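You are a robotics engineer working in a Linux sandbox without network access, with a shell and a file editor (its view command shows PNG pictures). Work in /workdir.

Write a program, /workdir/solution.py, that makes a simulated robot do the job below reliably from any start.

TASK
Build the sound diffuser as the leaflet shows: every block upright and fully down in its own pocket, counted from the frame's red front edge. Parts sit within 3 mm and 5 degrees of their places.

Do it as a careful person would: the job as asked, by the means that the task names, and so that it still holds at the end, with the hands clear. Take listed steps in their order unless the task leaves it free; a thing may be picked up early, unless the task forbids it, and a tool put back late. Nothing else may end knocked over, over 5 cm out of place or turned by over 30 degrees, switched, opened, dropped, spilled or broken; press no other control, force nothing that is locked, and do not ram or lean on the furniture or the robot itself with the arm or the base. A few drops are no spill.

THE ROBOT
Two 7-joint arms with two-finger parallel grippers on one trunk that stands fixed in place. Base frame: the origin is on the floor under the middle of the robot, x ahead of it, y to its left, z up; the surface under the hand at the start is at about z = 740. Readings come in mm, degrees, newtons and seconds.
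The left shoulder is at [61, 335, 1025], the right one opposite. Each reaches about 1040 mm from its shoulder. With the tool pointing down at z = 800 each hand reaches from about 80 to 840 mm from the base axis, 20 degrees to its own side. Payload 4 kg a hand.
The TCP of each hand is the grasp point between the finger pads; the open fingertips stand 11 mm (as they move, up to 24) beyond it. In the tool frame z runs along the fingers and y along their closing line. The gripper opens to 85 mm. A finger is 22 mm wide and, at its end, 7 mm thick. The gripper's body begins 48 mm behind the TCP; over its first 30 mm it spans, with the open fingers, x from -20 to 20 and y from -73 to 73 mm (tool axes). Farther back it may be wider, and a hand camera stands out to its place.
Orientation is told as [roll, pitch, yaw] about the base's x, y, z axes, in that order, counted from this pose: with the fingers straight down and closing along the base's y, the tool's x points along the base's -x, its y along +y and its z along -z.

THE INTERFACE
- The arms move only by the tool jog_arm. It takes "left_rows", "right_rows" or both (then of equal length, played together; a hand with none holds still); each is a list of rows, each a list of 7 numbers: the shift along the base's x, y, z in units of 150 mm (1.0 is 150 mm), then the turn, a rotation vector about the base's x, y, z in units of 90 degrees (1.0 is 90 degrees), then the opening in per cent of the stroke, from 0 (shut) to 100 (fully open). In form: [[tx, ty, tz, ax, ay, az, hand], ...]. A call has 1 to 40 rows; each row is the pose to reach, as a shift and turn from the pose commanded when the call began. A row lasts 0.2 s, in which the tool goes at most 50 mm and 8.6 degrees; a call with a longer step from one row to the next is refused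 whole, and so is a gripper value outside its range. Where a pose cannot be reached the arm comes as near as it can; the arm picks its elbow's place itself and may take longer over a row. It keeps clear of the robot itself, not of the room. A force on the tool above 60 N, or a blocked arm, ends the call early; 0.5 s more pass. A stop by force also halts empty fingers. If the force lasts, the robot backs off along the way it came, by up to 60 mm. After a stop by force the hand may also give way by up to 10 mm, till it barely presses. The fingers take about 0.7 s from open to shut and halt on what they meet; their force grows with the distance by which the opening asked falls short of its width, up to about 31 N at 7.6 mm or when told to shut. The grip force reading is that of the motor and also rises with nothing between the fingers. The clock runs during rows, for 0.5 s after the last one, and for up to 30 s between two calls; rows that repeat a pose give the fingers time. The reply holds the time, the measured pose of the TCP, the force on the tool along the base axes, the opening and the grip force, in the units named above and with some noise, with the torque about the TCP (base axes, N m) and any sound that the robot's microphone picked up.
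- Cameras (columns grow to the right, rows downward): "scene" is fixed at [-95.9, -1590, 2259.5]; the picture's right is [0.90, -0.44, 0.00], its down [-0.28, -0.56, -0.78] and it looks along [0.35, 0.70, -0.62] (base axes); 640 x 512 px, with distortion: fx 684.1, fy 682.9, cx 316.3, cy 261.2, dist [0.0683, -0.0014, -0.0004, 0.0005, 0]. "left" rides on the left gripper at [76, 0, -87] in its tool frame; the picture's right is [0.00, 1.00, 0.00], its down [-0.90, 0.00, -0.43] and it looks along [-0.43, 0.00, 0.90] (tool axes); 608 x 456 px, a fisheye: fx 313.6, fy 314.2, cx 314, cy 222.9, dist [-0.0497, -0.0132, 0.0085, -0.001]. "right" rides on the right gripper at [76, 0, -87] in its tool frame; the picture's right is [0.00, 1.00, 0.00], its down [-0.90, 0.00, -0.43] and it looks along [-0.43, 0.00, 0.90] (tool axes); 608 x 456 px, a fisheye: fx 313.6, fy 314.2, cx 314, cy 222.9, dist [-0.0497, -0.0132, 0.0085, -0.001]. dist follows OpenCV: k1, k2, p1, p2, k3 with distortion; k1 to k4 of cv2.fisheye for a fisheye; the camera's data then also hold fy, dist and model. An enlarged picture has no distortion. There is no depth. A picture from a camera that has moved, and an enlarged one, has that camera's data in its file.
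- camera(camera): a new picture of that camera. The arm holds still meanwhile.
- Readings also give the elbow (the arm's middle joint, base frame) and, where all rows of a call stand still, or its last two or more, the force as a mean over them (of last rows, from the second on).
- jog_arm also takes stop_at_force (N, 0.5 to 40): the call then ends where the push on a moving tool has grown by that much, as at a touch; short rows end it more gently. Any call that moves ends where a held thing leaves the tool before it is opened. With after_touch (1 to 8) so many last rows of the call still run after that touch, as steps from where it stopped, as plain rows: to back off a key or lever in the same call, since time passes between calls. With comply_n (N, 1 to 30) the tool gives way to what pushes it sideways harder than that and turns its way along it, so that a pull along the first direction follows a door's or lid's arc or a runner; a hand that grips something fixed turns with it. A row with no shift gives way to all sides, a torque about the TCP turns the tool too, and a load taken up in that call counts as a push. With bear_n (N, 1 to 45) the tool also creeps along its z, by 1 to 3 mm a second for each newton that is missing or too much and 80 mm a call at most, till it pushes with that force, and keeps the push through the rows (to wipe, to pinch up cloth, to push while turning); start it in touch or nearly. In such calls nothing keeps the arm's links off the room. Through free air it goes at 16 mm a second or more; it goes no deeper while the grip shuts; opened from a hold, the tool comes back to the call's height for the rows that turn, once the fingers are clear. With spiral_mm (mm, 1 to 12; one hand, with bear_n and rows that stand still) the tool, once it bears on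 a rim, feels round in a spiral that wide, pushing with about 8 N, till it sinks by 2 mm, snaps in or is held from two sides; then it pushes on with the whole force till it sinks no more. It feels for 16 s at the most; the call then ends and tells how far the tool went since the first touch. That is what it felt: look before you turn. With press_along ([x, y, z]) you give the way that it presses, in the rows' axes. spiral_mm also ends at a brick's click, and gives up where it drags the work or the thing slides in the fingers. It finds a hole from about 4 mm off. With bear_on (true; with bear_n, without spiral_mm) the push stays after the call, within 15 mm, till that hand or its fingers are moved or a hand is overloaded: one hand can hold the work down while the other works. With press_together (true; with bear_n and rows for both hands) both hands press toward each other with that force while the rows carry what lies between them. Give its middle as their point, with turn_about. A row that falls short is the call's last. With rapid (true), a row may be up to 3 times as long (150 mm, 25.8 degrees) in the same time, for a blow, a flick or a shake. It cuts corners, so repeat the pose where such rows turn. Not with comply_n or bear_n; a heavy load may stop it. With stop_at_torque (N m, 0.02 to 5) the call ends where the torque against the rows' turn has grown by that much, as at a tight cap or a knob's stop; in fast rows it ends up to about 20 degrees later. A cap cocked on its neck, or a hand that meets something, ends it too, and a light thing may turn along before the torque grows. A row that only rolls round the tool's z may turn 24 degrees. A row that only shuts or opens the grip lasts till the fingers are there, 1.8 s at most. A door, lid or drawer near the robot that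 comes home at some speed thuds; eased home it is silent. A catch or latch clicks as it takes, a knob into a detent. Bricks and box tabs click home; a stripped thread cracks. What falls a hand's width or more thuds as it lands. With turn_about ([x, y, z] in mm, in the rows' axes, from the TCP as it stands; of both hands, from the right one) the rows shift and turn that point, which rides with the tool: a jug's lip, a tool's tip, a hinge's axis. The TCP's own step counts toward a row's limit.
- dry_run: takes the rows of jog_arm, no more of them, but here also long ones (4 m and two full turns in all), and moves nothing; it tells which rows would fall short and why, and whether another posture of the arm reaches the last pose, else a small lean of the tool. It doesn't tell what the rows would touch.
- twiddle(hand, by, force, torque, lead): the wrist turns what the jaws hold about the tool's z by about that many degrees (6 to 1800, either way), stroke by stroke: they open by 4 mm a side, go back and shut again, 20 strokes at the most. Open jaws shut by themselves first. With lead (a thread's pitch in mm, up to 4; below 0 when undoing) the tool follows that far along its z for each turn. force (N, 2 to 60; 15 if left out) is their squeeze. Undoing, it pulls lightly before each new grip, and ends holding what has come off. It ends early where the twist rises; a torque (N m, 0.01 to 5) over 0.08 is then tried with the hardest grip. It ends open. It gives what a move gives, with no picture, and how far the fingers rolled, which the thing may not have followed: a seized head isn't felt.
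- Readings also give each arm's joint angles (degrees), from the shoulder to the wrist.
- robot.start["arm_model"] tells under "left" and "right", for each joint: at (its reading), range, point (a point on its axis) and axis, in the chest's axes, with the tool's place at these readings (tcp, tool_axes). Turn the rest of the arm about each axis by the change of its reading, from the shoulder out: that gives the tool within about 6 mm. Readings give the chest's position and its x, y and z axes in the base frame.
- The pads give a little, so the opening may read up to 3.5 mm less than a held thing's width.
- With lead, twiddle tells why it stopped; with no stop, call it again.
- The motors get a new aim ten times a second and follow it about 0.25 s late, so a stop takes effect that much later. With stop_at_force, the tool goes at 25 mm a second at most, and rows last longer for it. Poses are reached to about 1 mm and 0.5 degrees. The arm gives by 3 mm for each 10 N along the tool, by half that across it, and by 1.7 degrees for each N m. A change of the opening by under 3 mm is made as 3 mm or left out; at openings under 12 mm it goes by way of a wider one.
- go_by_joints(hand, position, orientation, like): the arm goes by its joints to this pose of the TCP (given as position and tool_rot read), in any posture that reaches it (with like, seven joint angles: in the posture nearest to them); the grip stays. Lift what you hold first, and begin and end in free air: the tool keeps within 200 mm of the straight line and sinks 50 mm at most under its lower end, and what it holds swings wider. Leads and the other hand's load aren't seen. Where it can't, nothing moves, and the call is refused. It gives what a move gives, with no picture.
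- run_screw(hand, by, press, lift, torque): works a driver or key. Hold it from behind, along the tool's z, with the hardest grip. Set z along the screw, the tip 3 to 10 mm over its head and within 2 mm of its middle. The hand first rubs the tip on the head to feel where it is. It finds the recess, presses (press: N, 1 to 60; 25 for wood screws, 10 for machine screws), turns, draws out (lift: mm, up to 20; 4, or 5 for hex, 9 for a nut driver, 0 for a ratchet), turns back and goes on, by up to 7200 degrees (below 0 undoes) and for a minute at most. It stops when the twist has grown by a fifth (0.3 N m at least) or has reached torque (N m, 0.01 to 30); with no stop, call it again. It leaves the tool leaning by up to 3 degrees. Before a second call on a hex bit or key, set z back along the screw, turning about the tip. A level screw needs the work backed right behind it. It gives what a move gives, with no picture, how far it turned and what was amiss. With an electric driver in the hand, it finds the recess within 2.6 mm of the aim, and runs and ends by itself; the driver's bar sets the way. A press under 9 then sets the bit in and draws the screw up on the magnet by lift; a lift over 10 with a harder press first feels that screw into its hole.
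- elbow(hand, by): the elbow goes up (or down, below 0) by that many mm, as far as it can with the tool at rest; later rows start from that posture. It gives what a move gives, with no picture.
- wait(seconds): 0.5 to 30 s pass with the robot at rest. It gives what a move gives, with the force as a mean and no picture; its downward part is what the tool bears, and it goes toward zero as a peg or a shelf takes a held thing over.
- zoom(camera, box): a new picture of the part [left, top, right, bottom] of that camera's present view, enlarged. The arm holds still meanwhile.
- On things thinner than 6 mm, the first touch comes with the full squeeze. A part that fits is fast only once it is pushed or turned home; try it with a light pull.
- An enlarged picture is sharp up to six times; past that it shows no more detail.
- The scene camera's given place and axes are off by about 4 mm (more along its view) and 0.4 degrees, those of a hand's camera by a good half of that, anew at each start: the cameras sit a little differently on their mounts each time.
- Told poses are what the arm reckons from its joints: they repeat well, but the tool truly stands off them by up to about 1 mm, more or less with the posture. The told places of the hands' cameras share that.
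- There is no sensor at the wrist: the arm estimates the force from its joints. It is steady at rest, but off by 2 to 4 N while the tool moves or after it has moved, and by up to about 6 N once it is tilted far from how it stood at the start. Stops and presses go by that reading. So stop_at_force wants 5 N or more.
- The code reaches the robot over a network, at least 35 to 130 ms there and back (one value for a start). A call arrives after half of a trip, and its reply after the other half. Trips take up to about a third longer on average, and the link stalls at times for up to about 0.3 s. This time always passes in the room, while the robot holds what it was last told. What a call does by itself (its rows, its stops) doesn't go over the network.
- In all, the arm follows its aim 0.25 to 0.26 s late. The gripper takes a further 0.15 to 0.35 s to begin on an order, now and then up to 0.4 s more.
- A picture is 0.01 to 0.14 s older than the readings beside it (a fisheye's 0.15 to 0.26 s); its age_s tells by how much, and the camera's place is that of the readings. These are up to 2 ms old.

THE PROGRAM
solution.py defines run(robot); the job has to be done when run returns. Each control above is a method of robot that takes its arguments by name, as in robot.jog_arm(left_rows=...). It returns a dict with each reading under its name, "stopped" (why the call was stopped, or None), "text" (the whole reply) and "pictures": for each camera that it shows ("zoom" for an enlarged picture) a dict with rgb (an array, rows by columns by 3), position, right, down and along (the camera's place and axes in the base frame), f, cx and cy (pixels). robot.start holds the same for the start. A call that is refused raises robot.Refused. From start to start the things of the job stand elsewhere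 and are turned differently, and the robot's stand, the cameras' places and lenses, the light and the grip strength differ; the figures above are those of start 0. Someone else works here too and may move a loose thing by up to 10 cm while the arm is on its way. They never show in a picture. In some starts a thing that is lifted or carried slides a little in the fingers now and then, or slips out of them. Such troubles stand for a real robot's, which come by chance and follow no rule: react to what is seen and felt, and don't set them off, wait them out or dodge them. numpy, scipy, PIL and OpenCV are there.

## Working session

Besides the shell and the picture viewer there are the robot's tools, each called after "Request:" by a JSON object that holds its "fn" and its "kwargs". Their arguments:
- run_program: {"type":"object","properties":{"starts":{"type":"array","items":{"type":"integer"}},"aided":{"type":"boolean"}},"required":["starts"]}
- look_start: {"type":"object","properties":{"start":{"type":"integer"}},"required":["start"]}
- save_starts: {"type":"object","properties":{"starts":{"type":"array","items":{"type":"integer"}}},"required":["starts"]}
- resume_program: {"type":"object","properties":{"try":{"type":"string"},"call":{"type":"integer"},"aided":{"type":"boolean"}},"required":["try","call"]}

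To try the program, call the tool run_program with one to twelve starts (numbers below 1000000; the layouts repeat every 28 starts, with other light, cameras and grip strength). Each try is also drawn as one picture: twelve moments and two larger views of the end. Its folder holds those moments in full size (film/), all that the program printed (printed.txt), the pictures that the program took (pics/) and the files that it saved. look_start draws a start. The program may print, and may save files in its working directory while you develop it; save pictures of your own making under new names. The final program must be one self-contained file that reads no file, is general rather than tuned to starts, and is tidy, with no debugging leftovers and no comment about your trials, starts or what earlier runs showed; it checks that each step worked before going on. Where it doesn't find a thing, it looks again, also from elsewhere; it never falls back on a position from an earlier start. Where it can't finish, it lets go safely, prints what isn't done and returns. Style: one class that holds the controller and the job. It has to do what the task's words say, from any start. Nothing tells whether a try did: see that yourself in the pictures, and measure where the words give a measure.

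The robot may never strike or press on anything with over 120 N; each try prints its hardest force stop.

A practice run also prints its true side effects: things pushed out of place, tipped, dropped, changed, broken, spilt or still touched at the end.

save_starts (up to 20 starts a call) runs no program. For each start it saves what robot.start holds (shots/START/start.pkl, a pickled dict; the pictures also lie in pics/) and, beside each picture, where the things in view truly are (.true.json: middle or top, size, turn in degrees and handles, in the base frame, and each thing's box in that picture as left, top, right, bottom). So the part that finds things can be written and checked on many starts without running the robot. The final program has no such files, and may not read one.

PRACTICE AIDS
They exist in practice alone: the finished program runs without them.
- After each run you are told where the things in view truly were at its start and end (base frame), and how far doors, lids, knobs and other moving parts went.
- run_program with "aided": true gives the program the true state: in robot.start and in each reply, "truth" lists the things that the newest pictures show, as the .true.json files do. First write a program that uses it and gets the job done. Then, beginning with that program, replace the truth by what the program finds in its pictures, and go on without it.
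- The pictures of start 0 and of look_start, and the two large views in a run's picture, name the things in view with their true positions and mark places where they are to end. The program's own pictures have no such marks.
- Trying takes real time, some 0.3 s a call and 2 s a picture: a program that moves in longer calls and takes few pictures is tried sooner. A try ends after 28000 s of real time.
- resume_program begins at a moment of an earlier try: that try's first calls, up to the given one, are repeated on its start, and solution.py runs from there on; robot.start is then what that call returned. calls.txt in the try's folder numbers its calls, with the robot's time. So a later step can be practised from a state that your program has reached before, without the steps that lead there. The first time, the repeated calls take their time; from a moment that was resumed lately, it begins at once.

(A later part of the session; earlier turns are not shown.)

```bash
cd /workdir && cat src/a_geometry.py src/b_vision.py
```

```text
"""Builds the sound diffuser that the leaflet shows.

Lengths are in mm and angles in degrees, in the robot's base frame unless a name says otherwise.
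"""
import functools
import itertools
from collections import Counter
from contextlib import suppress
from types import SimpleNamespace

import cv2
import numpy as np
from scipy.ndimage import gaussian_filter1d, maximum_filter
from scipy.optimize import linear_sum_assignment
from scipy.spatial import ConvexHull
from scipy.spatial.transform import Rotation

TABLE = 740.0
UP = np.array([0.0, 0.0, 1.0])

# The kit. The kinds are listed in the order of the leaflet's steps.
HEIGHTS = {"cream": 34.0, "orange": 56.0, "teal": 78.0, "brown": 100.0}
SIDE = 40.0
ROUNDING = 0.9
GLARE = 0.27  # a face seen under a smaller cosine mirrors the room and loses its colour
COLUMNS, ROWS = 5, 4
CELLS = list(itertools.product(range(COLUMNS), range(ROWS)))
PITCH = 46.0
POCKET = 41.2
FLOOR, SHOULDER, RIM = 18.0, 28.0, 30.0  # of a pocket, above the table
BOARD = (-123.0, 123.0, -114.0, 100.0)  # left, right, front, back, from the middle of the grid
RED_EDGE = (-121.5, 121.5, -112.5, -97.5)
LEAFLET = ((-345, 95), (-95, 245), (-8, 8))  # rightward, upward and outward from the middle of its plan

# The robot.
HANDS = {"left": 1, "right": -1}
TOOL_AT_ZERO = np.diag([-1.0, 1.0, -1.0])
STROKE = 85.0
UPPER_ARM, FOREARM, WRIST = 421.0, 314.0, 309.5  # the last is counted to the TCP
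POSTURE = (-10.0, 15.0, 0.0, 100.0, 0.0, 40.0, 0.0)  # joint angles with the elbow up and the camera ahead
LEEWAY = (120.0, 75.0, 80.0, 180.0, 90.0, 60.0, 135.0)  # beyond which an arm counts as wound up
READY, PARKING = np.array([500.0, 420.0, 1040.0]), np.array([430.0, 600.0, 1020.0])  # of the left hand
FRAME_ZOOM, LEAFLET_ZOOM = [144, 20, 484, 360], [154, 0, 474, 240]
GRIP_ZOOM, POCKET_ZOOM = [184, 120, 444, 380], [164, 70, 464, 370]

# The work. Areas are given as least and greatest x, then y.
TABLE_AREA, FRAME_AREA, SPARE_AREA = (250, 1000, -780, 780), (280, 950, -450, 450), (380, 760, -400, 401)
HANDY = np.array([480.0, 0.0, TABLE])  # where both hands work with ease
LEANS = (18, 25, 33, 40, 46, 52, 8, -10)  # of the fingers, from the block's axis
PICK_OPENINGS, ROUGH_OPENINGS, RELEASE = (62.0, 54.0, 48.0), (72.0, 62.0, 54.0, 48.0, STROKE), 52.0
HEADROOM = 18.0
OVER_RIM = RIM - FLOOR + 5  # how far above its seat a block is lined up
TOUCH = 9.0  # newtons
NUDGES = ((0, 0), (0, 0), (1.3, 0), (-1.3, 0), (0, 1.3), (0, -1.3))  # aims tried at a pocket, ahead and to the left
MOVES = 90  # at the most, for the whole job


# ---------------------------------------------------------------- geometry

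def turned(vector):
    return Rotation.from_rotvec(vector, degrees=True).as_matrix()


def turn_between(start, end):
    return Rotation.from_matrix(end @ start.T).as_rotvec(degrees=True)


def unit(vectors):
    return vectors / np.maximum(np.linalg.norm(vectors, axis=-1, keepdims=True), 1e-9)


def wrapped(angle):
    return (angle + 180.0) % 360.0 - 180.0


def bearing(vector):
    return np.degrees(np.arctan2(vector[1], vector[0]))


def level(heading):
    return np.array([np.cos(np.radians(heading)), np.sin(np.radians(heading)), 0.0])


def attitude(heading, lean):
    """Tool axes with the fingers leaning towards the heading and the camera on that side."""
    return turned(UP * heading) @ turned([0.0, -lean, 0.0]) @ np.diag([1.0, -1.0, -1.0])


def pose(centre, axes, **more):
    return SimpleNamespace(centre=np.array(centre, float), axes=np.array(axes, float), **more)


ORIGIN = pose(np.zeros(3), np.eye(3))


def changed(thing, **changes):
    return SimpleNamespace(**{**vars(thing), **changes})


def shifted(thing, by):
    return changed(thing, centre=thing.centre + by)


def apart(one, other):
    """The distance and the angle between two poses."""
    return np.linalg.norm(one.centre - other.centre), np.linalg.norm(turn_between(one.axes, other.axes))


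def carried(thing, by):
    """A thing given in the coordinates of a pose, in the coordinates which that pose is given in."""
    return changed(thing, centre=by.centre + by.axes @ thing.centre, axes=by.axes @ thing.axes)


def relative(thing, to):
    return changed(thing, centre=(thing.centre - to.centre) @ to.axes, axes=to.axes.T @ thing.axes)


def slab(*spans, kind="any"):
    """A box along its owner's axes, from three (low, high) pairs."""
    spans = np.array(spans, float)
    return pose(spans.mean(1), np.eye(3), half=np.abs(spans[:, 1] - spans[:, 0]) / 2, kind=kind)


def grown(box, by):
    return changed(box, half=box.half + by)


def block_at(kind, centre, axes):
    return pose(centre, axes, half=np.array([SIDE, SIDE, HEIGHTS[kind]]) / 2, kind=kind)


def corners(box):
    return box.centre + (np.array(list(itertools.product((-1, 1), repeat=3))) * box.half) @ box.axes.T


def top_of(box):
    return corners(box)[:, 2].max()


def bottom_of(box):
    return corners(box)[:, 2].min()


def tilt_of(block):
    return np.degrees(np.arccos(min(1.0, abs(block.axes[2, 2]))))


def on_table(block):
    """Whether a block rests on the table with one of its faces."""
    return np.abs(block.axes[2]).max() > 0.99999 and abs(bottom_of(block) - TABLE) < 0.1


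def skin(box, spacing):
    """Points all over the faces of a box."""
    steps = [np.linspace(-1, 1, int(np.ceil(2 * half / spacing)) + 1) for half in box.half]
    grid = np.stack(np.meshgrid(*steps), -1).reshape(-1, 3)
    return box.centre + (grid[np.abs(grid).max(1) == 1] * box.half) @ box.axes.T


def clearance(points, boxes):
    """The least distance of the points from the boxes, below zero where one lies inside."""
    least = 1000.0
    for box in boxes:
        out = np.abs((points - box.centre) @ box.axes) - box.half
        least = min(least, (np.linalg.norm(np.maximum(out, 0), axis=1) + np.minimum(out.max(1), 0)).min())
    return least


def entries(eye, rays, box):
    """After how many of their lengths rays from the eye enter a box; infinite for those that miss it."""
    origin, steps = (eye - box.centre) @ box.axes, rays @ box.axes
    steps = np.where(np.abs(steps) < 1e-9, 1e-9, steps)
    low, high = (-box.half - origin) / steps, (box.half - origin) / steps
    enter, leave = np.minimum(low, high).max(1), np.maximum(low, high).min(1)
    return np.where((enter < leave) & (leave > 0), enter, np.inf)


def hidden(points, eye, boxes):
    """Which of the points a box hides from the eye."""
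    result = np.zeros(len(points), bool)
    for box in boxes:
        result |= entries(eye, points - eye, box) < 0.995
    return result


def pocket_middle(cell):
    """The middle of a pocket's floor in the frame's coordinates; row 0 lies at the red edge."""
    return np.array([(cell[0] - (COLUMNS - 1) / 2) * PITCH, (cell[1] - (ROWS - 1) / 2) * PITCH, FLOOR])


def seated(kind, cell, frame):
    return carried(block_at(kind, pocket_middle(cell) + UP * HEIGHTS[kind] / 2, np.eye(3)), frame)


def frame_boxes(frame):
    """The board and the grid of walls."""
    wide, deep = COLUMNS * PITCH - POCKET / 2 - PITCH * 2, ROWS * PITCH - POCKET / 2 - PITCH * 1.5
    return [carried(slab(BOARD[:2], BOARD[2:], (0, FLOOR), kind="wood"), frame),
            carried(slab((-wide, wide), (-deep, deep), (0, RIM), kind="wood"), frame)]


def fingertip(opening):
    """How far the fingertips stand beyond the TCP; the fingers swing on links."""
    return np.sqrt(57.15 ** 2 - (opening / 2 - 4.9) ** 2) - 32.7


def finger_boxes(opening):
    tip, inner = fingertip(opening), opening / 2
    boxes = [slab((-20, 20), (-46, 46), (-100, -58))]
    for side in (-1, 1):
        boxes += [slab((-11, 11), (side * inner, side * (inner + 9)), (tip - 37, tip)),
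                  slab((-14, 14), (side * (inner + 1), side * (inner + 17)), (tip - 46, tip - 33)),
                  slab((-14, 14), (side * inner, side * (inner + 32)), (tip - 58, tip - 43)),
                  slab((-20, 20), (side * min(inner, 14), side * (59 + inner / 3)), (-95, tip - 54))]
    return boxes


def hand_boxes(opening):
    """The fingers, the wrist, the box at its back and the two camera housings, in tool coordinates."""
    return finger_boxes(opening) + [
        slab((-39, 39), (-39, 39), (-220, -82)), slab((-57, -30), (-14, 14), (-120, -79)),
        slab((35, 100), (-14, 14), (-125, -82)), slab((35, 78), (-46, 46), (-180, -122))]


# ---------------------------------------------------------------- pictures

def ramp(values, start, end):
    return np.clip((values - start) / (end - start), 0.0, 1.0)


def colour_classes(rgb):
    """How much each pixel looks like each material, from 0 to 1, by its chromaticity and brightness."""
    logs = np.log(rgb + 4.0)
    redness, yellowness = logs[..., 0] - logs[..., 1], logs[..., 1] - logs[..., 2]
    value = rgb.max(-1)
    hue, strength = np.degrees(np.arctan2(yellowness, redness)), np.hypot(redness, yellowness)
    woody = ramp(hue, 44, 51) * ramp(hue, 92, 82) * ramp(redness, 0.48, 0.40) * ramp(yellowness, 0.85, 0.7)
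    rusty = ramp(hue, 14, 22) * ramp(hue, 68, 62)
    vivid = strength + 0.3 * np.log((value + 4.0) / 100.0)
    teal = ramp(-redness, 0.17, 0.27) * ramp(yellowness + 0.6 * redness, 0.16, 0.06) * ramp(value, 12, 20)
    return {
        "cream": woody * ramp(strength, 0.13, 0.2) * ramp(strength, 0.62, 0.46) * ramp(value, 55, 80),
        "orange": rusty * ramp(redness, 0.36, 0.44) * ramp(vivid, 0.52, 0.66),
        "teal": teal,
        "brown": (ramp(hue, 5, 15) * ramp(hue, 53, 46) * ramp(redness, 0.12, 0.2) * ramp(vivid, 0.66, 0.52)
                  * ramp(value, 12, 20)),
        "wood": woody * ramp(strength, 0.2, 0.32) * ramp(value, 30, 50),
        "red": ramp(hue, 28, 21) * ramp(hue, -15, -5) * ramp(redness, 0.4, 0.55) * ramp(value, 45, 65),
        "any": np.ones_like(value),
        "hue": hue,
        "table": ramp(yellowness, 0.14, 0.08) * ramp(redness, 0.11, 0.05) * (1 - teal) * ramp(value, 35, 55),
    }


def white_balance(picture):
    """Gains that take a camera's colour cast out, judged by the blue-grey table."""
    rgb = cv2.blur(picture["rgb"].astype(np.float32), (5, 5)).reshape(-1, 3)
    logs = np.log(rgb + 4.0)
    table = (rgb.min(1) > 50) & (logs[:, 0] - logs[:, 2] < 0.15) & (np.abs(logs[:, 0] - logs[:, 1]) < 0.2)
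    if table.mean() < 0.05:
        return np.ones(3)
    return np.exp(np.array([-0.07, 0.0, 0.025]) - np.median(logs[table] - logs[table, 1:2], 0))


def make_view(picture, gains, cover):
    """A picture ready for measuring; cover holds the boxes of the hand that are in its way."""
    rgb = cv2.GaussianBlur((picture["rgb"] * gains).astype(np.float32), (0, 0), 0.7)
    told = pose(picture["position"], np.column_stack([picture[key] for key in ("right", "down", "along")]))
    told.axes = Rotation.from_matrix(told.axes).as_matrix()
    return SimpleNamespace(
        rgb=rgb, colours=colour_classes(cv2.GaussianBlur(rgb, (0, 0), 0.7)), told=told, camera=told,
        focal=np.array([picture["f"], picture.get("fy", picture["f"])]),
        middle=np.array([picture["cx"], picture["cy"]]) - 0.5,
        fisheye=picture["dist"] if picture.get("model") == "fisheye" else None, cover=cover)


def project(view, points):
    local = (points - view.camera.centre) @ view.camera.axes
    flat, depth = local[..., :2], local[..., 2:]
    if view.fisheye is None:
        return view.middle + view.focal * flat / np.maximum(depth, 1e-3)
    radius = np.maximum(np.linalg.norm(flat, axis=-1, keepdims=True), 1e-6)
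    angle = np.arctan2(radius, depth)
    bent = angle * np.polyval([*view.fisheye[::-1], 1.0], np.minimum(angle, 1.3) ** 2)
    return view.middle + view.focal * flat * bent / radius


def pixel_rays(view):
    """The direction in which each pixel of a fisheye view looks, row by row."""
    rows, columns = view.rgb.shape[:2]
    flat = (np.dstack(np.meshgrid(np.arange(columns), np.arange(rows))).reshape(-1, 2) - view.middle) / view.focal
    angles = np.linspace(0, 1.3, 60)
    angle = np.interp(np.linalg.norm(flat, axis=1), angles * np.polyval([*view.fisheye[::-1], 1.0], angles ** 2), angles)
    return np.column_stack([unit(flat) * np.sin(angle)[:, None], np.cos(angle)]) @ view.camera.axes.T


def in_picture(view, points, margin=3):
    pixels = project(view, points)
    inside = ((pixels > margin) & (pixels < np.array(view.rgb.shape[1::-1]) - 1 - margin)).all(-1)
    return inside & (unit(points - view.camera.centre) @ view.camera.axes[:, 2] > 0.6)


def sample(image, pixels):
    """The image's values at an array of pixel positions with two leading axes."""
    return cv2.remap(image, pixels.astype(np.float32), None, cv2.INTER_LINEAR, borderValue=0)


# ---------------------------------------------------------------- fitting outlines

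def edges_of(points, along, outward, colour, faint=False, play=0.0):
    """Edge points that have the colour on their inner side and may be off by the play.

    A faint edge may have the colour on its outer side too.
    """
    return SimpleNamespace(points=points, along=np.broadcast_to(along, points.shape),
                           outward=np.broadcast_to(outward, points.shape), colour=colour, faint=faint, play=play)


def facing(box, eye, axis, side):
    """The cosine of the angle under which the eye sees a face of the box."""
    normal = side * box.axes[:, axis]
    return unit(eye - box.centre - normal * box.half[axis]) @ normal


def box_outline(box, eye, spacing=4.0, play=0.0, silhouette=False):
    """The outline of the faces of a box that show their colour to the eye, or else its silhouette."""
    core = box.half - ROUNDING
    cosines = {(axis, side): facing(box, eye, axis, side) for axis in range(3) for side in (-1, 1)}
    parts = []
    for (front, front_side), (back, back_side) in itertools.permutations(cosines, 2):
        better, worse = cosines[front, front_side], cosines[back, back_side]
        if front == back or not worse < (0.01 if silhouette else GLARE) <= better:
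            continue
        if 0.6 < worse * 2 * box.half[front] < 2.5 and not silhouette:
            continue  # the silhouette runs too close beside this edge to be told from it
        axis, up, out = 3 - front - back, front_side * box.axes[:, front], back_side * box.axes[:, back]
        middle = box.centre + up * core[front] + out * core[back]
        normal = np.cross(box.axes[:, axis], unit(middle - eye))
        count = max(3, int(2 * core[axis] * np.linalg.norm(normal) / spacing))
        normal = unit(normal) * np.sign(normal @ out)
        middle = middle + ROUNDING * (unit(up + out) if worse > 0.02 else normal)
        points = middle + np.linspace(-1, 1, count)[:, None] * (core[axis] - 3) * box.axes[:, axis]
        parts.append(edges_of(points, box.axes[:, axis], normal, box.kind if better > GLARE else "any",
                              silhouette or worse > 0.02, play))
    return parts


def frame_outline(frame, eye, filled):
    """The edges of the board, of the empty pockets' floors and of the seated blocks."""
    local = (eye - frame.centre) @ frame.axes
< truncated lines 351-533 >
...         and not colour_share(red, "red", views, others + blocks + frame_boxes(frame)[1:]) < 0.25)


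def fit_mount(frame, views):
    """Finds how a camera truly sits on its hand, from views of the empty frame taken in several attitudes."""
    mount, offset = ORIGIN, np.zeros(12)
    spread = np.array([2.5] * 3 + [0.3] * 3 + [20, 20, 0.5, 0.03, 0.03, 10])
    for reach in (8, 5, 3, 1.5, 1.5):
        rows, traces = [], []
        for view in views:
            view.camera = carried(mount, view.told)
            traced = trace(view, frame_outline(frame, view.camera.centre, {}), reach, [])
            traced[:, 8] *= min(1.0, 40 / max(traced[:, 8].sum(), 1))
            rows.append(np.column_stack([-twist_rows(traced, view.camera.centre) @ np.kron(np.eye(2), view.told.axes),
                                         twist_rows(traced, frame.centre)]))
            traces.append(traced)
        step, _ = robust_step(np.concatenate(rows), np.concatenate(traces), max(reach, 5), offset, spread)
        mount, frame, offset = twisted(mount, step[:6]), twisted(frame, step[6:]), offset + step
    return mount


# ---------------------------------------------------------------- searching the table

def area_round(point, reach):
    return point[0] - reach, point[0] + reach, point[1] - reach, point[1] + reach


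def table_grid(area, spacing):
    xs, ys = np.arange(area[0], area[1], spacing), np.arange(area[2], area[3], spacing)
    return np.stack(np.meshgrid(xs, ys, [TABLE], indexing="ij"), -1)[:, :, 0]


def mapped(views, grid, heights, images):
    """The sum of what all views show at the grid's points, lifted to each of the heights."""
    total = 0.0
    for view, height in itertools.product(views, heights):
        points = grid + UP * height
        steep = ramp(-unit(points - view.camera.centre)[..., 2], 0.45, 0.8)
        total = total + sample(np.dstack(images(view.colours)), project(view, points)) * steep[..., None]
    return (total / len(heights)).astype(np.float32)


def stencil(rectangle, heading, spacing):
    """A filter kernel that averages over a turned rectangle (left, right, front, back)."""
    size = int(np.hypot(np.abs(rectangle[:2]).max(), np.abs(rectangle[2:]).max()) / spacing) + 1
    steps = np.arange(-size, size + 1) * spacing
    local = np.stack(np.meshgrid(steps, steps, indexing="ij"), -1) @ turned(UP * heading)[:2, :2]
    inside = np.minimum(local - rectangle[::2], rectangle[1::2] - local).min(-1)
    kernel = ramp(inside, -spacing / 2, spacing / 2).astype(np.float32)
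    return kernel / kernel.sum()


def averaged(image, rectangle, heading, spacing):
    return cv2.filter2D(image, -1, stencil(np.array(rectangle), heading, spacing), borderType=cv2.BORDER_CONSTANT)


def peaks(scores, headings, grid, least, apart):
    """Places and headings of the score's peaks, the best first."""
    scores = np.array(scores)
    best = scores.max(0)
    spots = np.argwhere((best == maximum_filter(best, apart)) & (best > least))
    return [(grid[i, j], headings[scores[:, i, j].argmax()]) for i, j in sorted(spots, key=lambda s: -best[tuple(s)])]


def table_borders(views):
    """The sides of the table's top as far as it was seen, each as an outward normal and an offset."""
    grid, votes = table_grid(TABLE_AREA, 10), 0.0
    for view in views:
        clear = ~hidden(grid.reshape(-1, 3), view.camera.centre, [grown(box, 3) for box in view.cover])
        bare, seen = np.moveaxis(mapped([view], grid, [0], lambda c: [c["table"], c["any"]]), -1, 0)
        votes = votes + (bare - 0.4 * seen) * clear.reshape(bare.shape)
    count, parts = cv2.connectedComponents(cv2.morphologyEx(np.uint8(votes > 0.02), cv2.MORPH_OPEN, np.ones((3, 3))))
    return ConvexHull(grid[parts == max(range(1, count), key=lambda part: (parts == part).sum())][:, :2]).equations


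def find_frame(views, area, filled, others=()):
    """The frame, known by its red edge beside a board that hides the table; None if it isn't seen."""
    spacing, headings = 4.0, np.arange(0, 360, 3.0)
    grid = table_grid(area, spacing)
    red, bare, wood = np.moveaxis(mapped(views, grid, [FLOOR], lambda c: [c["red"], c["table"], c["wood"]]), -1, 0)
    total = red + bare + wood + 0.3
    scores = [averaged(red / total, RED_EDGE, heading, spacing)
              + averaged((0.5 * wood - bare) / total, BOARD, heading, spacing) for heading in headings]
    fits = [fit_frame(pose(centre, turned(UP * heading)), filled, views, list(others), reaches=(12, 8, 4, 3))
            for centre, heading in peaks(scores, headings, grid, 0.15, 15)[:3]]
    fits = [frame for frame in fits if frame.visible > 100 and frame.support > 0.3]
    return max(fits, key=lambda frame: frame.support, default=None)


def standing_guesses(views, kind):
    """Places on the table where the views' colours suit a standing block."""
    spacing, height = 3.0, HEIGHTS[kind]
    grid = table_grid(TABLE_AREA, spacing)
    own, bare = np.moveaxis(mapped(views, grid, [height, height, height / 2, 2],
                                   lambda c: [c[kind], c["table"]]), -1, 0)
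    share = own / (own + bare + 0.25)
    square, headings = np.array([-SIDE, SIDE] * 2) / 2, np.arange(0, 90, 9.0)
    scores = [1.6 * averaged(share, square, heading, spacing)
              - 0.9 * averaged(share, square * 1.4, heading, spacing) for heading in headings]
    return [block_at(kind, centre + UP * height / 2, turned(UP * heading))
            for centre, heading in peaks(scores, headings, grid, 0.5, 9)[:20]]


def overlapping(block, boxes):
    return clearance(skin(grown(block, -4), 10), boxes) < 0


def find_standing(views, known):
    """The blocks that stand on the table, besides the known boxes."""
    guesses = [guess for kind in HEIGHTS for guess in standing_guesses(views, kind) if not overlapping(guess, known)]
    found = []
    for least in (0.7, 0.55, 0.45):
        guesses = [fit_block(guess, views, known + found) for guess in guesses if not overlapping(guess, found)]
        for guess in sorted(guesses, key=lambda block: -block.support):
            if guess.support > least and guess.visible > 25 and not overlapping(guess, known + found):
                found.append(guess)
    return found


# ---------------------------------------------------------------- finding a block that has fallen

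def with_evidence(view, kind, known, borders):
    """Adds to a view how far each pixel sees, and how much it speaks for or against a block that isn't known yet."""
    eye, rays, shape = view.camera.centre, pixel_rays(view), view.rgb.shape[:2]
    depth = (eye[2] - TABLE) / np.maximum(-rays[:, 2], 0.05)
    beyond = ((eye + depth[:, None] * rays)[:, :2] @ borders[:, :2].T + borders[:, 2]).max(1) > 0
    behind = np.where(beyond, "any", "table").astype(object)
    for box in known + view.cover:
        box, way = grown(box, 2 if box.kind in (kind, "any") else 0), box.centre - eye
        aimed = np.flatnonzero((rays @ way) ** 2 > way @ way - box.half @ box.half)
        distance = entries(eye, rays[aimed], box)
        nearer = distance < depth[aimed]
        depth[aimed[nearer]], behind[aimed[nearer]] = distance[nearer], box.kind
    own, hue, behind = view.colours[kind], view.colours["hue"], behind.reshape(shape)
    if kind == "cream":
        wood = (behind == "wood") & (view.colours["wood"] > 0.5)
        if wood.sum() > 1000:
            own = np.where(behind == "wood", own * ramp(hue - np.median(hue[wood]), 1.5, 5), own)
    evidence = own * ~np.isin(behind, (kind, "any")) - 0.7 * (1 - own)
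    return changed(view, colours={**view.colours, kind: own.astype(np.float32)},
                   depth=depth.reshape(shape).astype(np.float32),
                   evidence=cv2.GaussianBlur(evidence.astype(np.float32), (0, 0), 1.2))


def evidence_at(view, points):
    pixels = project(view, points)
    unhidden = np.linalg.norm(points - view.camera.centre, axis=-1) < sample(view.depth, pixels) + 2
    return sample(view.evidence, pixels) * unhidden * in_picture(view, points)


def pose_scores(views, half, centres, axes):
    """For many poses of a block, the area of evidence that its silhouette covers, as a mean over the views."""
    spots = np.array(list(itertools.product(np.linspace(-0.82, 0.82, 5), repeat=2)))
    scores = 0.0
    for view, axis in itertools.product(views, range(3)):
        cosines = (unit(view.camera.centre - centres) * axes[:, :, axis]).sum(1)
        face = np.insert(spots, axis, 0, axis=1) + np.sign(cosines)[:, None, None] * np.eye(3)[axis]
        evidence = evidence_at(view, centres[:, None] + (face * half) @ axes.transpose(0, 2, 1))
        evidence = np.maximum(evidence, -ramp(np.abs(cosines), GLARE - 0.1, GLARE + 0.1)[:, None])
        scores = scores + evidence.mean(1) * np.abs(cosines) * 4 * half.prod() / half[axis]
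    sunk = np.maximum(TABLE - centres[:, 2] + np.abs(axes[:, 2]) @ half, 0)
    return scores / len(views) - 30 * sunk


def likely_poses(views, kind, near):
    """The poses round a point that suit the evidence best, found by a random search that narrows down."""
    random, half = np.random.default_rng(0), block_at(kind, near, np.eye(3)).half
    centres = near + random.normal(size=(2000, 3)) * [8, 8, 14]
    axes = Rotation.from_quat(random.normal(size=(2000, 4))).as_matrix()
    best = np.argsort(-pose_scores(views, half, centres, axes))[:30]
    for step in np.geomspace(5, 0.7, 16):
        jolts = random.normal(size=(30, 20, 6)) * step * (np.arange(20) > 0)[:, None]
        centres = (centres[best, None] + jolts[..., :3]).reshape(-1, 3)
        axes = turned(2 * jolts[..., 3:].reshape(-1, 3)) @ np.repeat(axes[best], 20, axis=0)
        scores = pose_scores(views, half, centres, axes)
        best = 20 * np.arange(30) + scores.reshape(30, 20).argmax(1)
    return [block_at(kind, centres[index], axes[index]) for index in best[np.argsort(-scores[best])[:8]]]


def laid_flat(block):
    """The block resting on the table, on the face that is nearest to it."""
    axis = np.abs(block.axes[2]).argmax()
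    normal = block.axes[:, axis] * np.sign(block.axes[2, axis])
    return changed(block, centre=np.array([*block.centre[:2], TABLE + block.half[axis]]),
                   axes=Rotation.align_vectors([UP], [normal])[0].as_matrix() @ block.axes)


def fit_fallen(views, kind, near, known):
    """The block in any pose round a point, with the area of the evidence for it."""
    fits = []
    for guess in likely_poses(views, kind, near):
        fits.append(fit_block(guess, views, known, (3, 3, 3, 6, 6, 6), reaches=(4, 3, 2, 1.5)))
        if np.less(apart(fits[-1], laid_flat(fits[-1])), (10, 20)).all():
            fits += [refit_block(stance, views, known) for stance in stances(laid_flat(fits[-1]))]
    areas = pose_scores(views, fits[0].half, *(np.array([getattr(block, key) for block in fits])
                                               for key in ("centre", "axes")))
    return max((changed(block, area=area) for block, area in zip(fits, areas)),
               key=lambda block: block.area / SIDE ** 2 + block.support + 0.2 * on_table(block) - overlapping(block, known))


def find_fallen(views, area, kind, known, borders):
    """A block of the kind that isn't among the known boxes, in any pose, on the table or on other things; or None."""
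    views = [with_evidence(view, kind, known, borders) for view in views]
    grid, heights = table_grid(area, 6), np.arange(20, 150, 12)
    votes = [cv2.blur(sum(evidence_at(view, grid + UP * height) for view in views), (5, 5)) for height in heights]
    found = []
    for spot, height in peaks(votes, heights, grid, 0.4, 11)[:4]:
        patch = skin(pose(spot + UP * height, np.eye(3), half=np.full(3, 10.0)), 5)[None]
        witnesses = sorted(views, key=lambda view: -np.abs(evidence_at(view, patch)).sum() / apart(view.camera, pose(spot, np.eye(3)))[0])
        block = fit_fallen(witnesses[:5], kind, spot + UP * height, known)
        dbg("  fallen", kind, spot + UP * height, block.centre, tilt_of(block), block.area, block.support, block.visible, on_table(block))  # DBG
        if block.area > 350 and block.support > 0.4:
            found.append(block)
    return max(found, key=lambda block: block.area * block.support, default=None)


# ---------------------------------------------------------------- the leaflet

def quadrilaterals(view):
    """The four-cornered drawings on the paper in a picture without distortion, as clockwise pixel corners."""
    grey = view.rgb[..., 2]
    paper = cv2.blur(cv2.dilate(cv2.medianBlur(grey, 5), np.ones((61, 61), np.uint8)), (61, 61))
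    for share, thin in itertools.product((0.8, 0.7, 0.6), (7, 13)):
        ink = (grey < share * paper).astype(np.uint8)
        ink = cv2.morphologyEx(ink, cv2.MORPH_OPEN, np.ones((thin, thin), np.uint8))
        ink = cv2.morphologyEx(ink, cv2.MORPH_CLOSE, np.ones((3, 3), np.uint8))
        for contour in cv2.findContours(ink, cv2.RETR_LIST, cv2.CHAIN_APPROX_NONE)[0]:
            hull = cv2.convexHull(contour)
            quad = cv2.approxPolyDP(hull, 0.03 * cv2.arcLength(hull, True), True)
            if len(quad) == 4 and cv2.contourArea(quad) > max(3000, 0.9 * cv2.contourArea(hull)):
                yield quad[:, 0].astype(np.float32)


def read_plan(view):
    """The leaflet's view from above: which kind goes in which pocket, and the drawing's corner rays."""
    left, right, front, back = BOARD
    board = np.float32([[left, front], [left, back], [right, back], [right, front]])
    patch = np.stack(np.meshgrid(*[np.linspace(-12, 12, 5)] * 2), -1).reshape(-1, 2)
    spots = np.array([pocket_middle(cell)[:2] + patch for cell in CELLS])
    edge = np.column_stack([np.linspace(-110, 110, 25), np.full(25, np.mean(RED_EDGE[2:]))])[None]
    kinds, best = list(HEIGHTS), None
    for quad, quarter in itertools.product(quadrilaterals(view), range(4)):
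        quad = np.roll(quad, quarter, axis=0)
        mapping = cv2.getPerspectiveTransform(board, quad)
        red = sample(view.colours["red"], cv2.perspectiveTransform(edge, mapping)).mean()
        pixels = cv2.perspectiveTransform(spots, mapping)
        votes = np.array([sample(view.colours[kind], pixels).mean(1) for kind in kinds])
        ranked = np.sort(votes, axis=0)
        sureness = min(red, (ranked[-1] - ranked[-2]).min())
        if sureness > 0.25 and (best is None or sureness > best.sureness):
            rays = unit(np.column_stack([(quad - view.middle) / view.focal, np.ones(4)]) @ view.camera.axes.T)
            best = SimpleNamespace(plan={cell: kinds[index] for cell, index in zip(CELLS, votes.argmax(0))},
                                   sureness=sureness, eye=view.camera.centre, rays=rays)
    return best


def nearest_point(eyes, rays):
    """The point that lies nearest to all the lines."""
    across = [np.eye(3) - np.outer(ray, ray) for ray in rays]
    return np.linalg.solve(sum(across) + 1e-9 * np.eye(3), sum(part @ eye for part, eye in zip(across, eyes)))
```

```bash
cd /workdir && sed -n 120,315p src/b_vision.py
```

```text
                              silhouette or worse > 0.02, play))
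    return parts


def frame_outline(frame, eye, filled):
    """The edges of the board, of the empty pockets' floors and of the seated blocks."""
    local = (eye - frame.centre) @ frame.axes
    board, grid = frame_boxes(frame)
    parts = [only(part, ~hidden(part.points, eye, [grown(grid, 2)])) for part in box_outline(board, eye, spacing=8.0)]
    steps = np.linspace(-14, 14, 6)[:, None]
    for cell in CELLS:
        if cell in filled:
            parts += box_outline(seated(filled[cell], cell, frame), eye, spacing=6.0, play=0.45)
            continue
        middle = pocket_middle(cell)
        for side in np.array([[1.0, 0, 0], [0, 1, 0], [-1, 0, 0], [0, -1, 0]]):
            slope = ((local - middle) @ side - POCKET / 2) / (local[2] - SHOULDER)
            if slope < 0.5:
                point = middle + side * POCKET / 2 + UP * (SHOULDER - FLOOR) * (slope > 0)
                along = np.cross(UP, side)
                points = frame.centre + (point + steps * along) @ frame.axes.T
                parts.append(edges_of(points, frame.axes @ along, frame.axes @ side, "wood"))
    return parts


def only(edges, keep):
    return changed(edges, points=edges.points[keep], along=edges.along[keep], outward=edges.outward[keep])


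def trace(view, parts, reach, blockers):
    """Seeks the picture's edges across the expected ones.

    Each row of the result is a visible point with the plane through the eye in which its edge was found.
    """
    eye = view.camera.centre
    points, along, outward = (np.concatenate([getattr(part, key) for part in parts])
                              for key in ("points", "along", "outward"))
    counts = [len(part.points) for part in parts]
    colours, faint, play = (np.repeat([getattr(part, key) for part in parts], counts)
                            for key in ("colour", "faint", "play"))
    across = unit(np.cross(along, points - eye))
    across *= np.sign((across * outward).sum(1))[:, None]
    pixel = 1 / np.maximum(np.linalg.norm(project(view, points + across) - project(view, points), axis=1), 1e-3)
    seen = in_picture(view, points, 5) & ~hidden(points - across * 1.5 * pixel[:, None], eye, blockers)
    seen &= ~hidden(points, eye, [grown(box, 1.5) for box in view.cover])
    seen &= ~faint | (reach <= 2)
    points, along, across, pixel, colours, faint, play = (
        part[seen] for part in (points, along, across, pixel, colours, faint, play))
    if not len(points):
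        return np.zeros((0, 9))

    step = np.maximum(0.6 * pixel, reach / 12)
    offsets = step[:, None] * np.arange(-18, 19)
    profile, own = 0.0, np.zeros(offsets.shape)
    for shift in (-1.3, 0.0, 1.3):
        pixels = project(view, (points + shift * along)[:, None] + offsets[..., None] * across[:, None])
        profile = profile + sample(view.rgb, pixels) / 3
        for colour in set(colours):
            rows = colours == colour
            own[rows] += sample(view.colours[colour], pixels[rows]) / 3
    slope = np.linalg.norm(gaussian_filter1d(profile, 1.0, axis=1, order=1), axis=2)
    contrast = 4 * slope / (gaussian_filter1d(profile.max(2), 3.0, axis=1) + 25)
    inner = (np.roll(own, 3, axis=1) + np.roll(own, 5, axis=1)) / 2
    outer = (np.roll(own, -3, axis=1) + np.roll(own, -5, axis=1)) / 2
    limit = np.maximum(reach, 1.8 * pixel)[:, None]
    peak = (slope >= np.roll(slope, 1, axis=1)) & (slope > np.roll(slope, -1, axis=1)) & (np.abs(offsets) <= limit)
    border = np.maximum(inner - np.where(faint, 0.3, 0.85)[:, None] * outer, 0)
    score = peak * np.sqrt(contrast) * border * (1 - 0.4 * (offsets / limit) ** 2)
    rows, best = np.arange(len(points)), np.clip(score.argmax(1), 1, 35)
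    before, at, after = slope[rows, best - 1], slope[rows, best], slope[rows, best + 1]
    found = offsets[rows, best] + step * np.clip((before - after) / (2 * (before - 2 * at + after) - 1e-6), -1, 1)
    normals = unit(np.cross(along, points + found[:, None] * across - eye))
    misses = (normals * (eye - points)).sum(1)
    noise = np.hypot(np.maximum(0.3, 0.6 * pixel), play)
    return np.column_stack([points, normals, misses, noise, ramp(score[rows, best], 0.08, 0.25)])


def twist_rows(traced, about):
    """How each traced point moves across its edge with a shift and a turn about a point."""
    return np.column_stack([traced[:, 3:6], np.radians(np.cross(traced[:, :3] - about, traced[:, 3:6]))])


def twisted(thing, twist):
    return changed(thing, centre=thing.centre + twist[:3], axes=turned(twist[3:]) @ thing.axes)


def robust_step(rows, traced, reach, offset, spread):
    """Least squares that ignores stray edges, with a prior that draws the offset back to zero.

    Returns the step and the standard errors. Neighbouring points err alike, so each counts for a quarter.
    """
    misses, noise, trust = traced[:, 6:].T
    step = np.zeros(rows.shape[1])
    for scale in (reach / 2, reach / 3, reach / 5, reach / 8):
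        width = np.maximum(scale, noise)
        weights = 0.25 * trust / noise ** 2 / (1 + ((misses - rows @ step) / width) ** 2) ** 2
        normal = rows.T @ (rows * weights[:, None]) + np.diag(spread ** -2.0)
        step = np.linalg.solve(normal, rows.T @ (weights * misses) - offset / spread ** 2)
    return step, np.sqrt(np.diag(np.linalg.inv(normal)))


def fit(thing, outline, views, blockers, spread, reaches=(6, 3, 1.5), basis=np.eye(3)):
    """Moves a thing till its outline lies on the pictures' edges.

    spread tells how far it may shift along and turn about the axes of basis. The result also holds the
    number of visible points, the share of them that found their edge, and the standard errors.
    """
    spread, offset = np.maximum(np.array(spread, float), 1e-3), np.zeros(6)
    to_base = np.kron(np.eye(2), basis)
    for reach in reaches:
        traced = np.concatenate([trace(view, outline(thing, view.camera.centre), reach, blockers(thing))
                                 for view in views])
        rows = twist_rows(traced, thing.centre) @ to_base
        step, errors = robust_step(rows, traced, reach, offset, spread)
        thing, offset = twisted(thing, to_base @ step), offset + step
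    hits = traced[:, 8] * (np.abs(traced[:, 6] - rows @ step) < 2 * traced[:, 7])
    return changed(thing, visible=len(hits), support=hits.sum() / max(len(hits), 1), errors=errors)


def fit_block(block, views, others, spread=(20, 20, 0, 0, 0, 20), **options):
    return fit(block, box_outline, views, lambda _: others, spread, **options)


def fit_frame(frame, filled, views, others, spread=(20, 20, 0, 0, 0, 10), **options):
    def blockers(moved):
        return others + [seated(kind, cell, moved) for cell, kind in filled.items()]
    return fit(frame, lambda moved, eye: frame_outline(moved, eye, filled), views, blockers, spread, **options)


def stances(block):
    """The block, and where it is nearly a cube, the blocks on other faces that it may be mistaken for."""
    if np.ptp(block.half) > 5:
        return [block]
    others = [changed(block, axes=block.axes @ turned(turn)) for turn in ([90, 0, 0], [0, 90, 0])]
    return [block] + [shifted(other, UP * (bottom_of(block) - bottom_of(other))) for other in others]


def refit_block(block, views, others):
    """Fits a block near where it was: along the table if it rests on it, else in all directions."""
    return fit_block(block, views, others, (10, 10, 0, 0, 0, 10) if on_table(block) else (3, 3, 2, 3, 3, 3))


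def fit_held(block, view, others, spread):
    """Fits a held block, which is sought along the axis with the widest spread and taken to keep its attitude."""
    outline = functools.partial(box_outline, spacing=2.5, play=0.35, silhouette=True)
    fits = [fit(shifted(block, by * block.axes[:, np.argmax(spread)]), outline, [view], lambda _: others,
                (*spread, 0, 0, 0), (2, 1.5), block.axes) for by in range(-15, 10, 3)]
    return max(fits, key=lambda fitted: fitted.support - 0.025 * apart(fitted, block)[0])


def colour_share(box, colour, views, others):
    """How much of what the views see well of a box has the colour; not a number if they see too little of it."""
    values = []
    for view, axis, side in itertools.product(views, range(3), (-1, 1)):
        if facing(box, view.camera.centre, axis, side) > GLARE + 0.1:
            half = np.where(np.arange(3) == axis, 0, np.maximum(box.half - 4, 0))
            points = skin(pose(box.centre + side * box.half[axis] * box.axes[:, axis], box.axes, half=half), 6)
            blockers = [grown(other, 2) for other in others + view.cover]
            seen = points[in_picture(view, points) & ~hidden(points, view.camera.centre, blockers)]
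            if len(seen):
                values += list(sample(view.colours[colour], project(view, seen)[None])[0])
    return np.mean(values) if len(values) > 20 else np.nan


def shown_absent(block, views, others):
    """Whether the views show something else in a block's place. Cream in the shade can't be told from bare wood."""
    return (colour_share(block, "table", views, others) > 0.25
            or block.kind != "cream" and colour_share(block, block.kind, views, others) < 0.15)


def sits(place, views, others):
    """Whether the views show a block upright and fully down at its place; None if they leave it open."""
    home = fit_block(place, views, others, (0.7, 0.7, 0.7, 0.1, 0.1, 1.5), reaches=(2, 1.5))
    free = max((fit_block(stance, views, others, (4,) * 6, reaches=(6, 4, 2, 1.5)) for stance in stances(place)),
               key=lambda block: block.support)
    offsets = [block.centre - place.centre + place.half[2] * (block.axes[:, 2] - UP) for block in (home, free)]
    home_off, free_off = (np.hypot(*offset[:2]) > 2.2 or offset[2] > 3.5 for offset in offsets)
    if len(views) == 1 or home_off or home.support < 0.6 or free_off: dbg("  seat", place.kind, offsets[0], home.support, home.visible, "free", offsets[1], apart(free, place)[1], free.support)  # DBG
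    if shown_absent(place, views, others) or free_off and free.visible > 25 and free.support > max(0.75, home.support + 0.2):
        return False
    return True if home.visible > 15 and home.support > 0.5 and not home_off else None


def frame_shown(frame, filled, views, others):
    """Whether the views bear out a fitted frame by its edges, its red edge and the colours of its blocks."""
    blocks = [seated(kind, cell, frame) for cell, kind in filled.items()]
    red = carried(slab(RED_EDGE[:2], RED_EDGE[2:], (FLOOR, FLOOR + 0.5)), frame)
    absent = [shown_absent(block, views, others + [other for other in blocks if other is not block]) for block in blocks]
    return (frame.support > 0.45 and sum(absent) <= 1 + len(blocks) // 6
            and not colour_share(red, "red", views, others + blocks + frame_boxes(frame)[1:]) < 0.25)


def fit_mount(frame, views):
    """Finds how a camera truly sits on its hand, from views of the empty frame taken in several attitudes."""
    mount, offset = ORIGIN, np.zeros(12)
    spread = np.array([2.5] * 3 + [0.3] * 3 + [20, 20, 0.5, 0.03, 0.03, 10])
```

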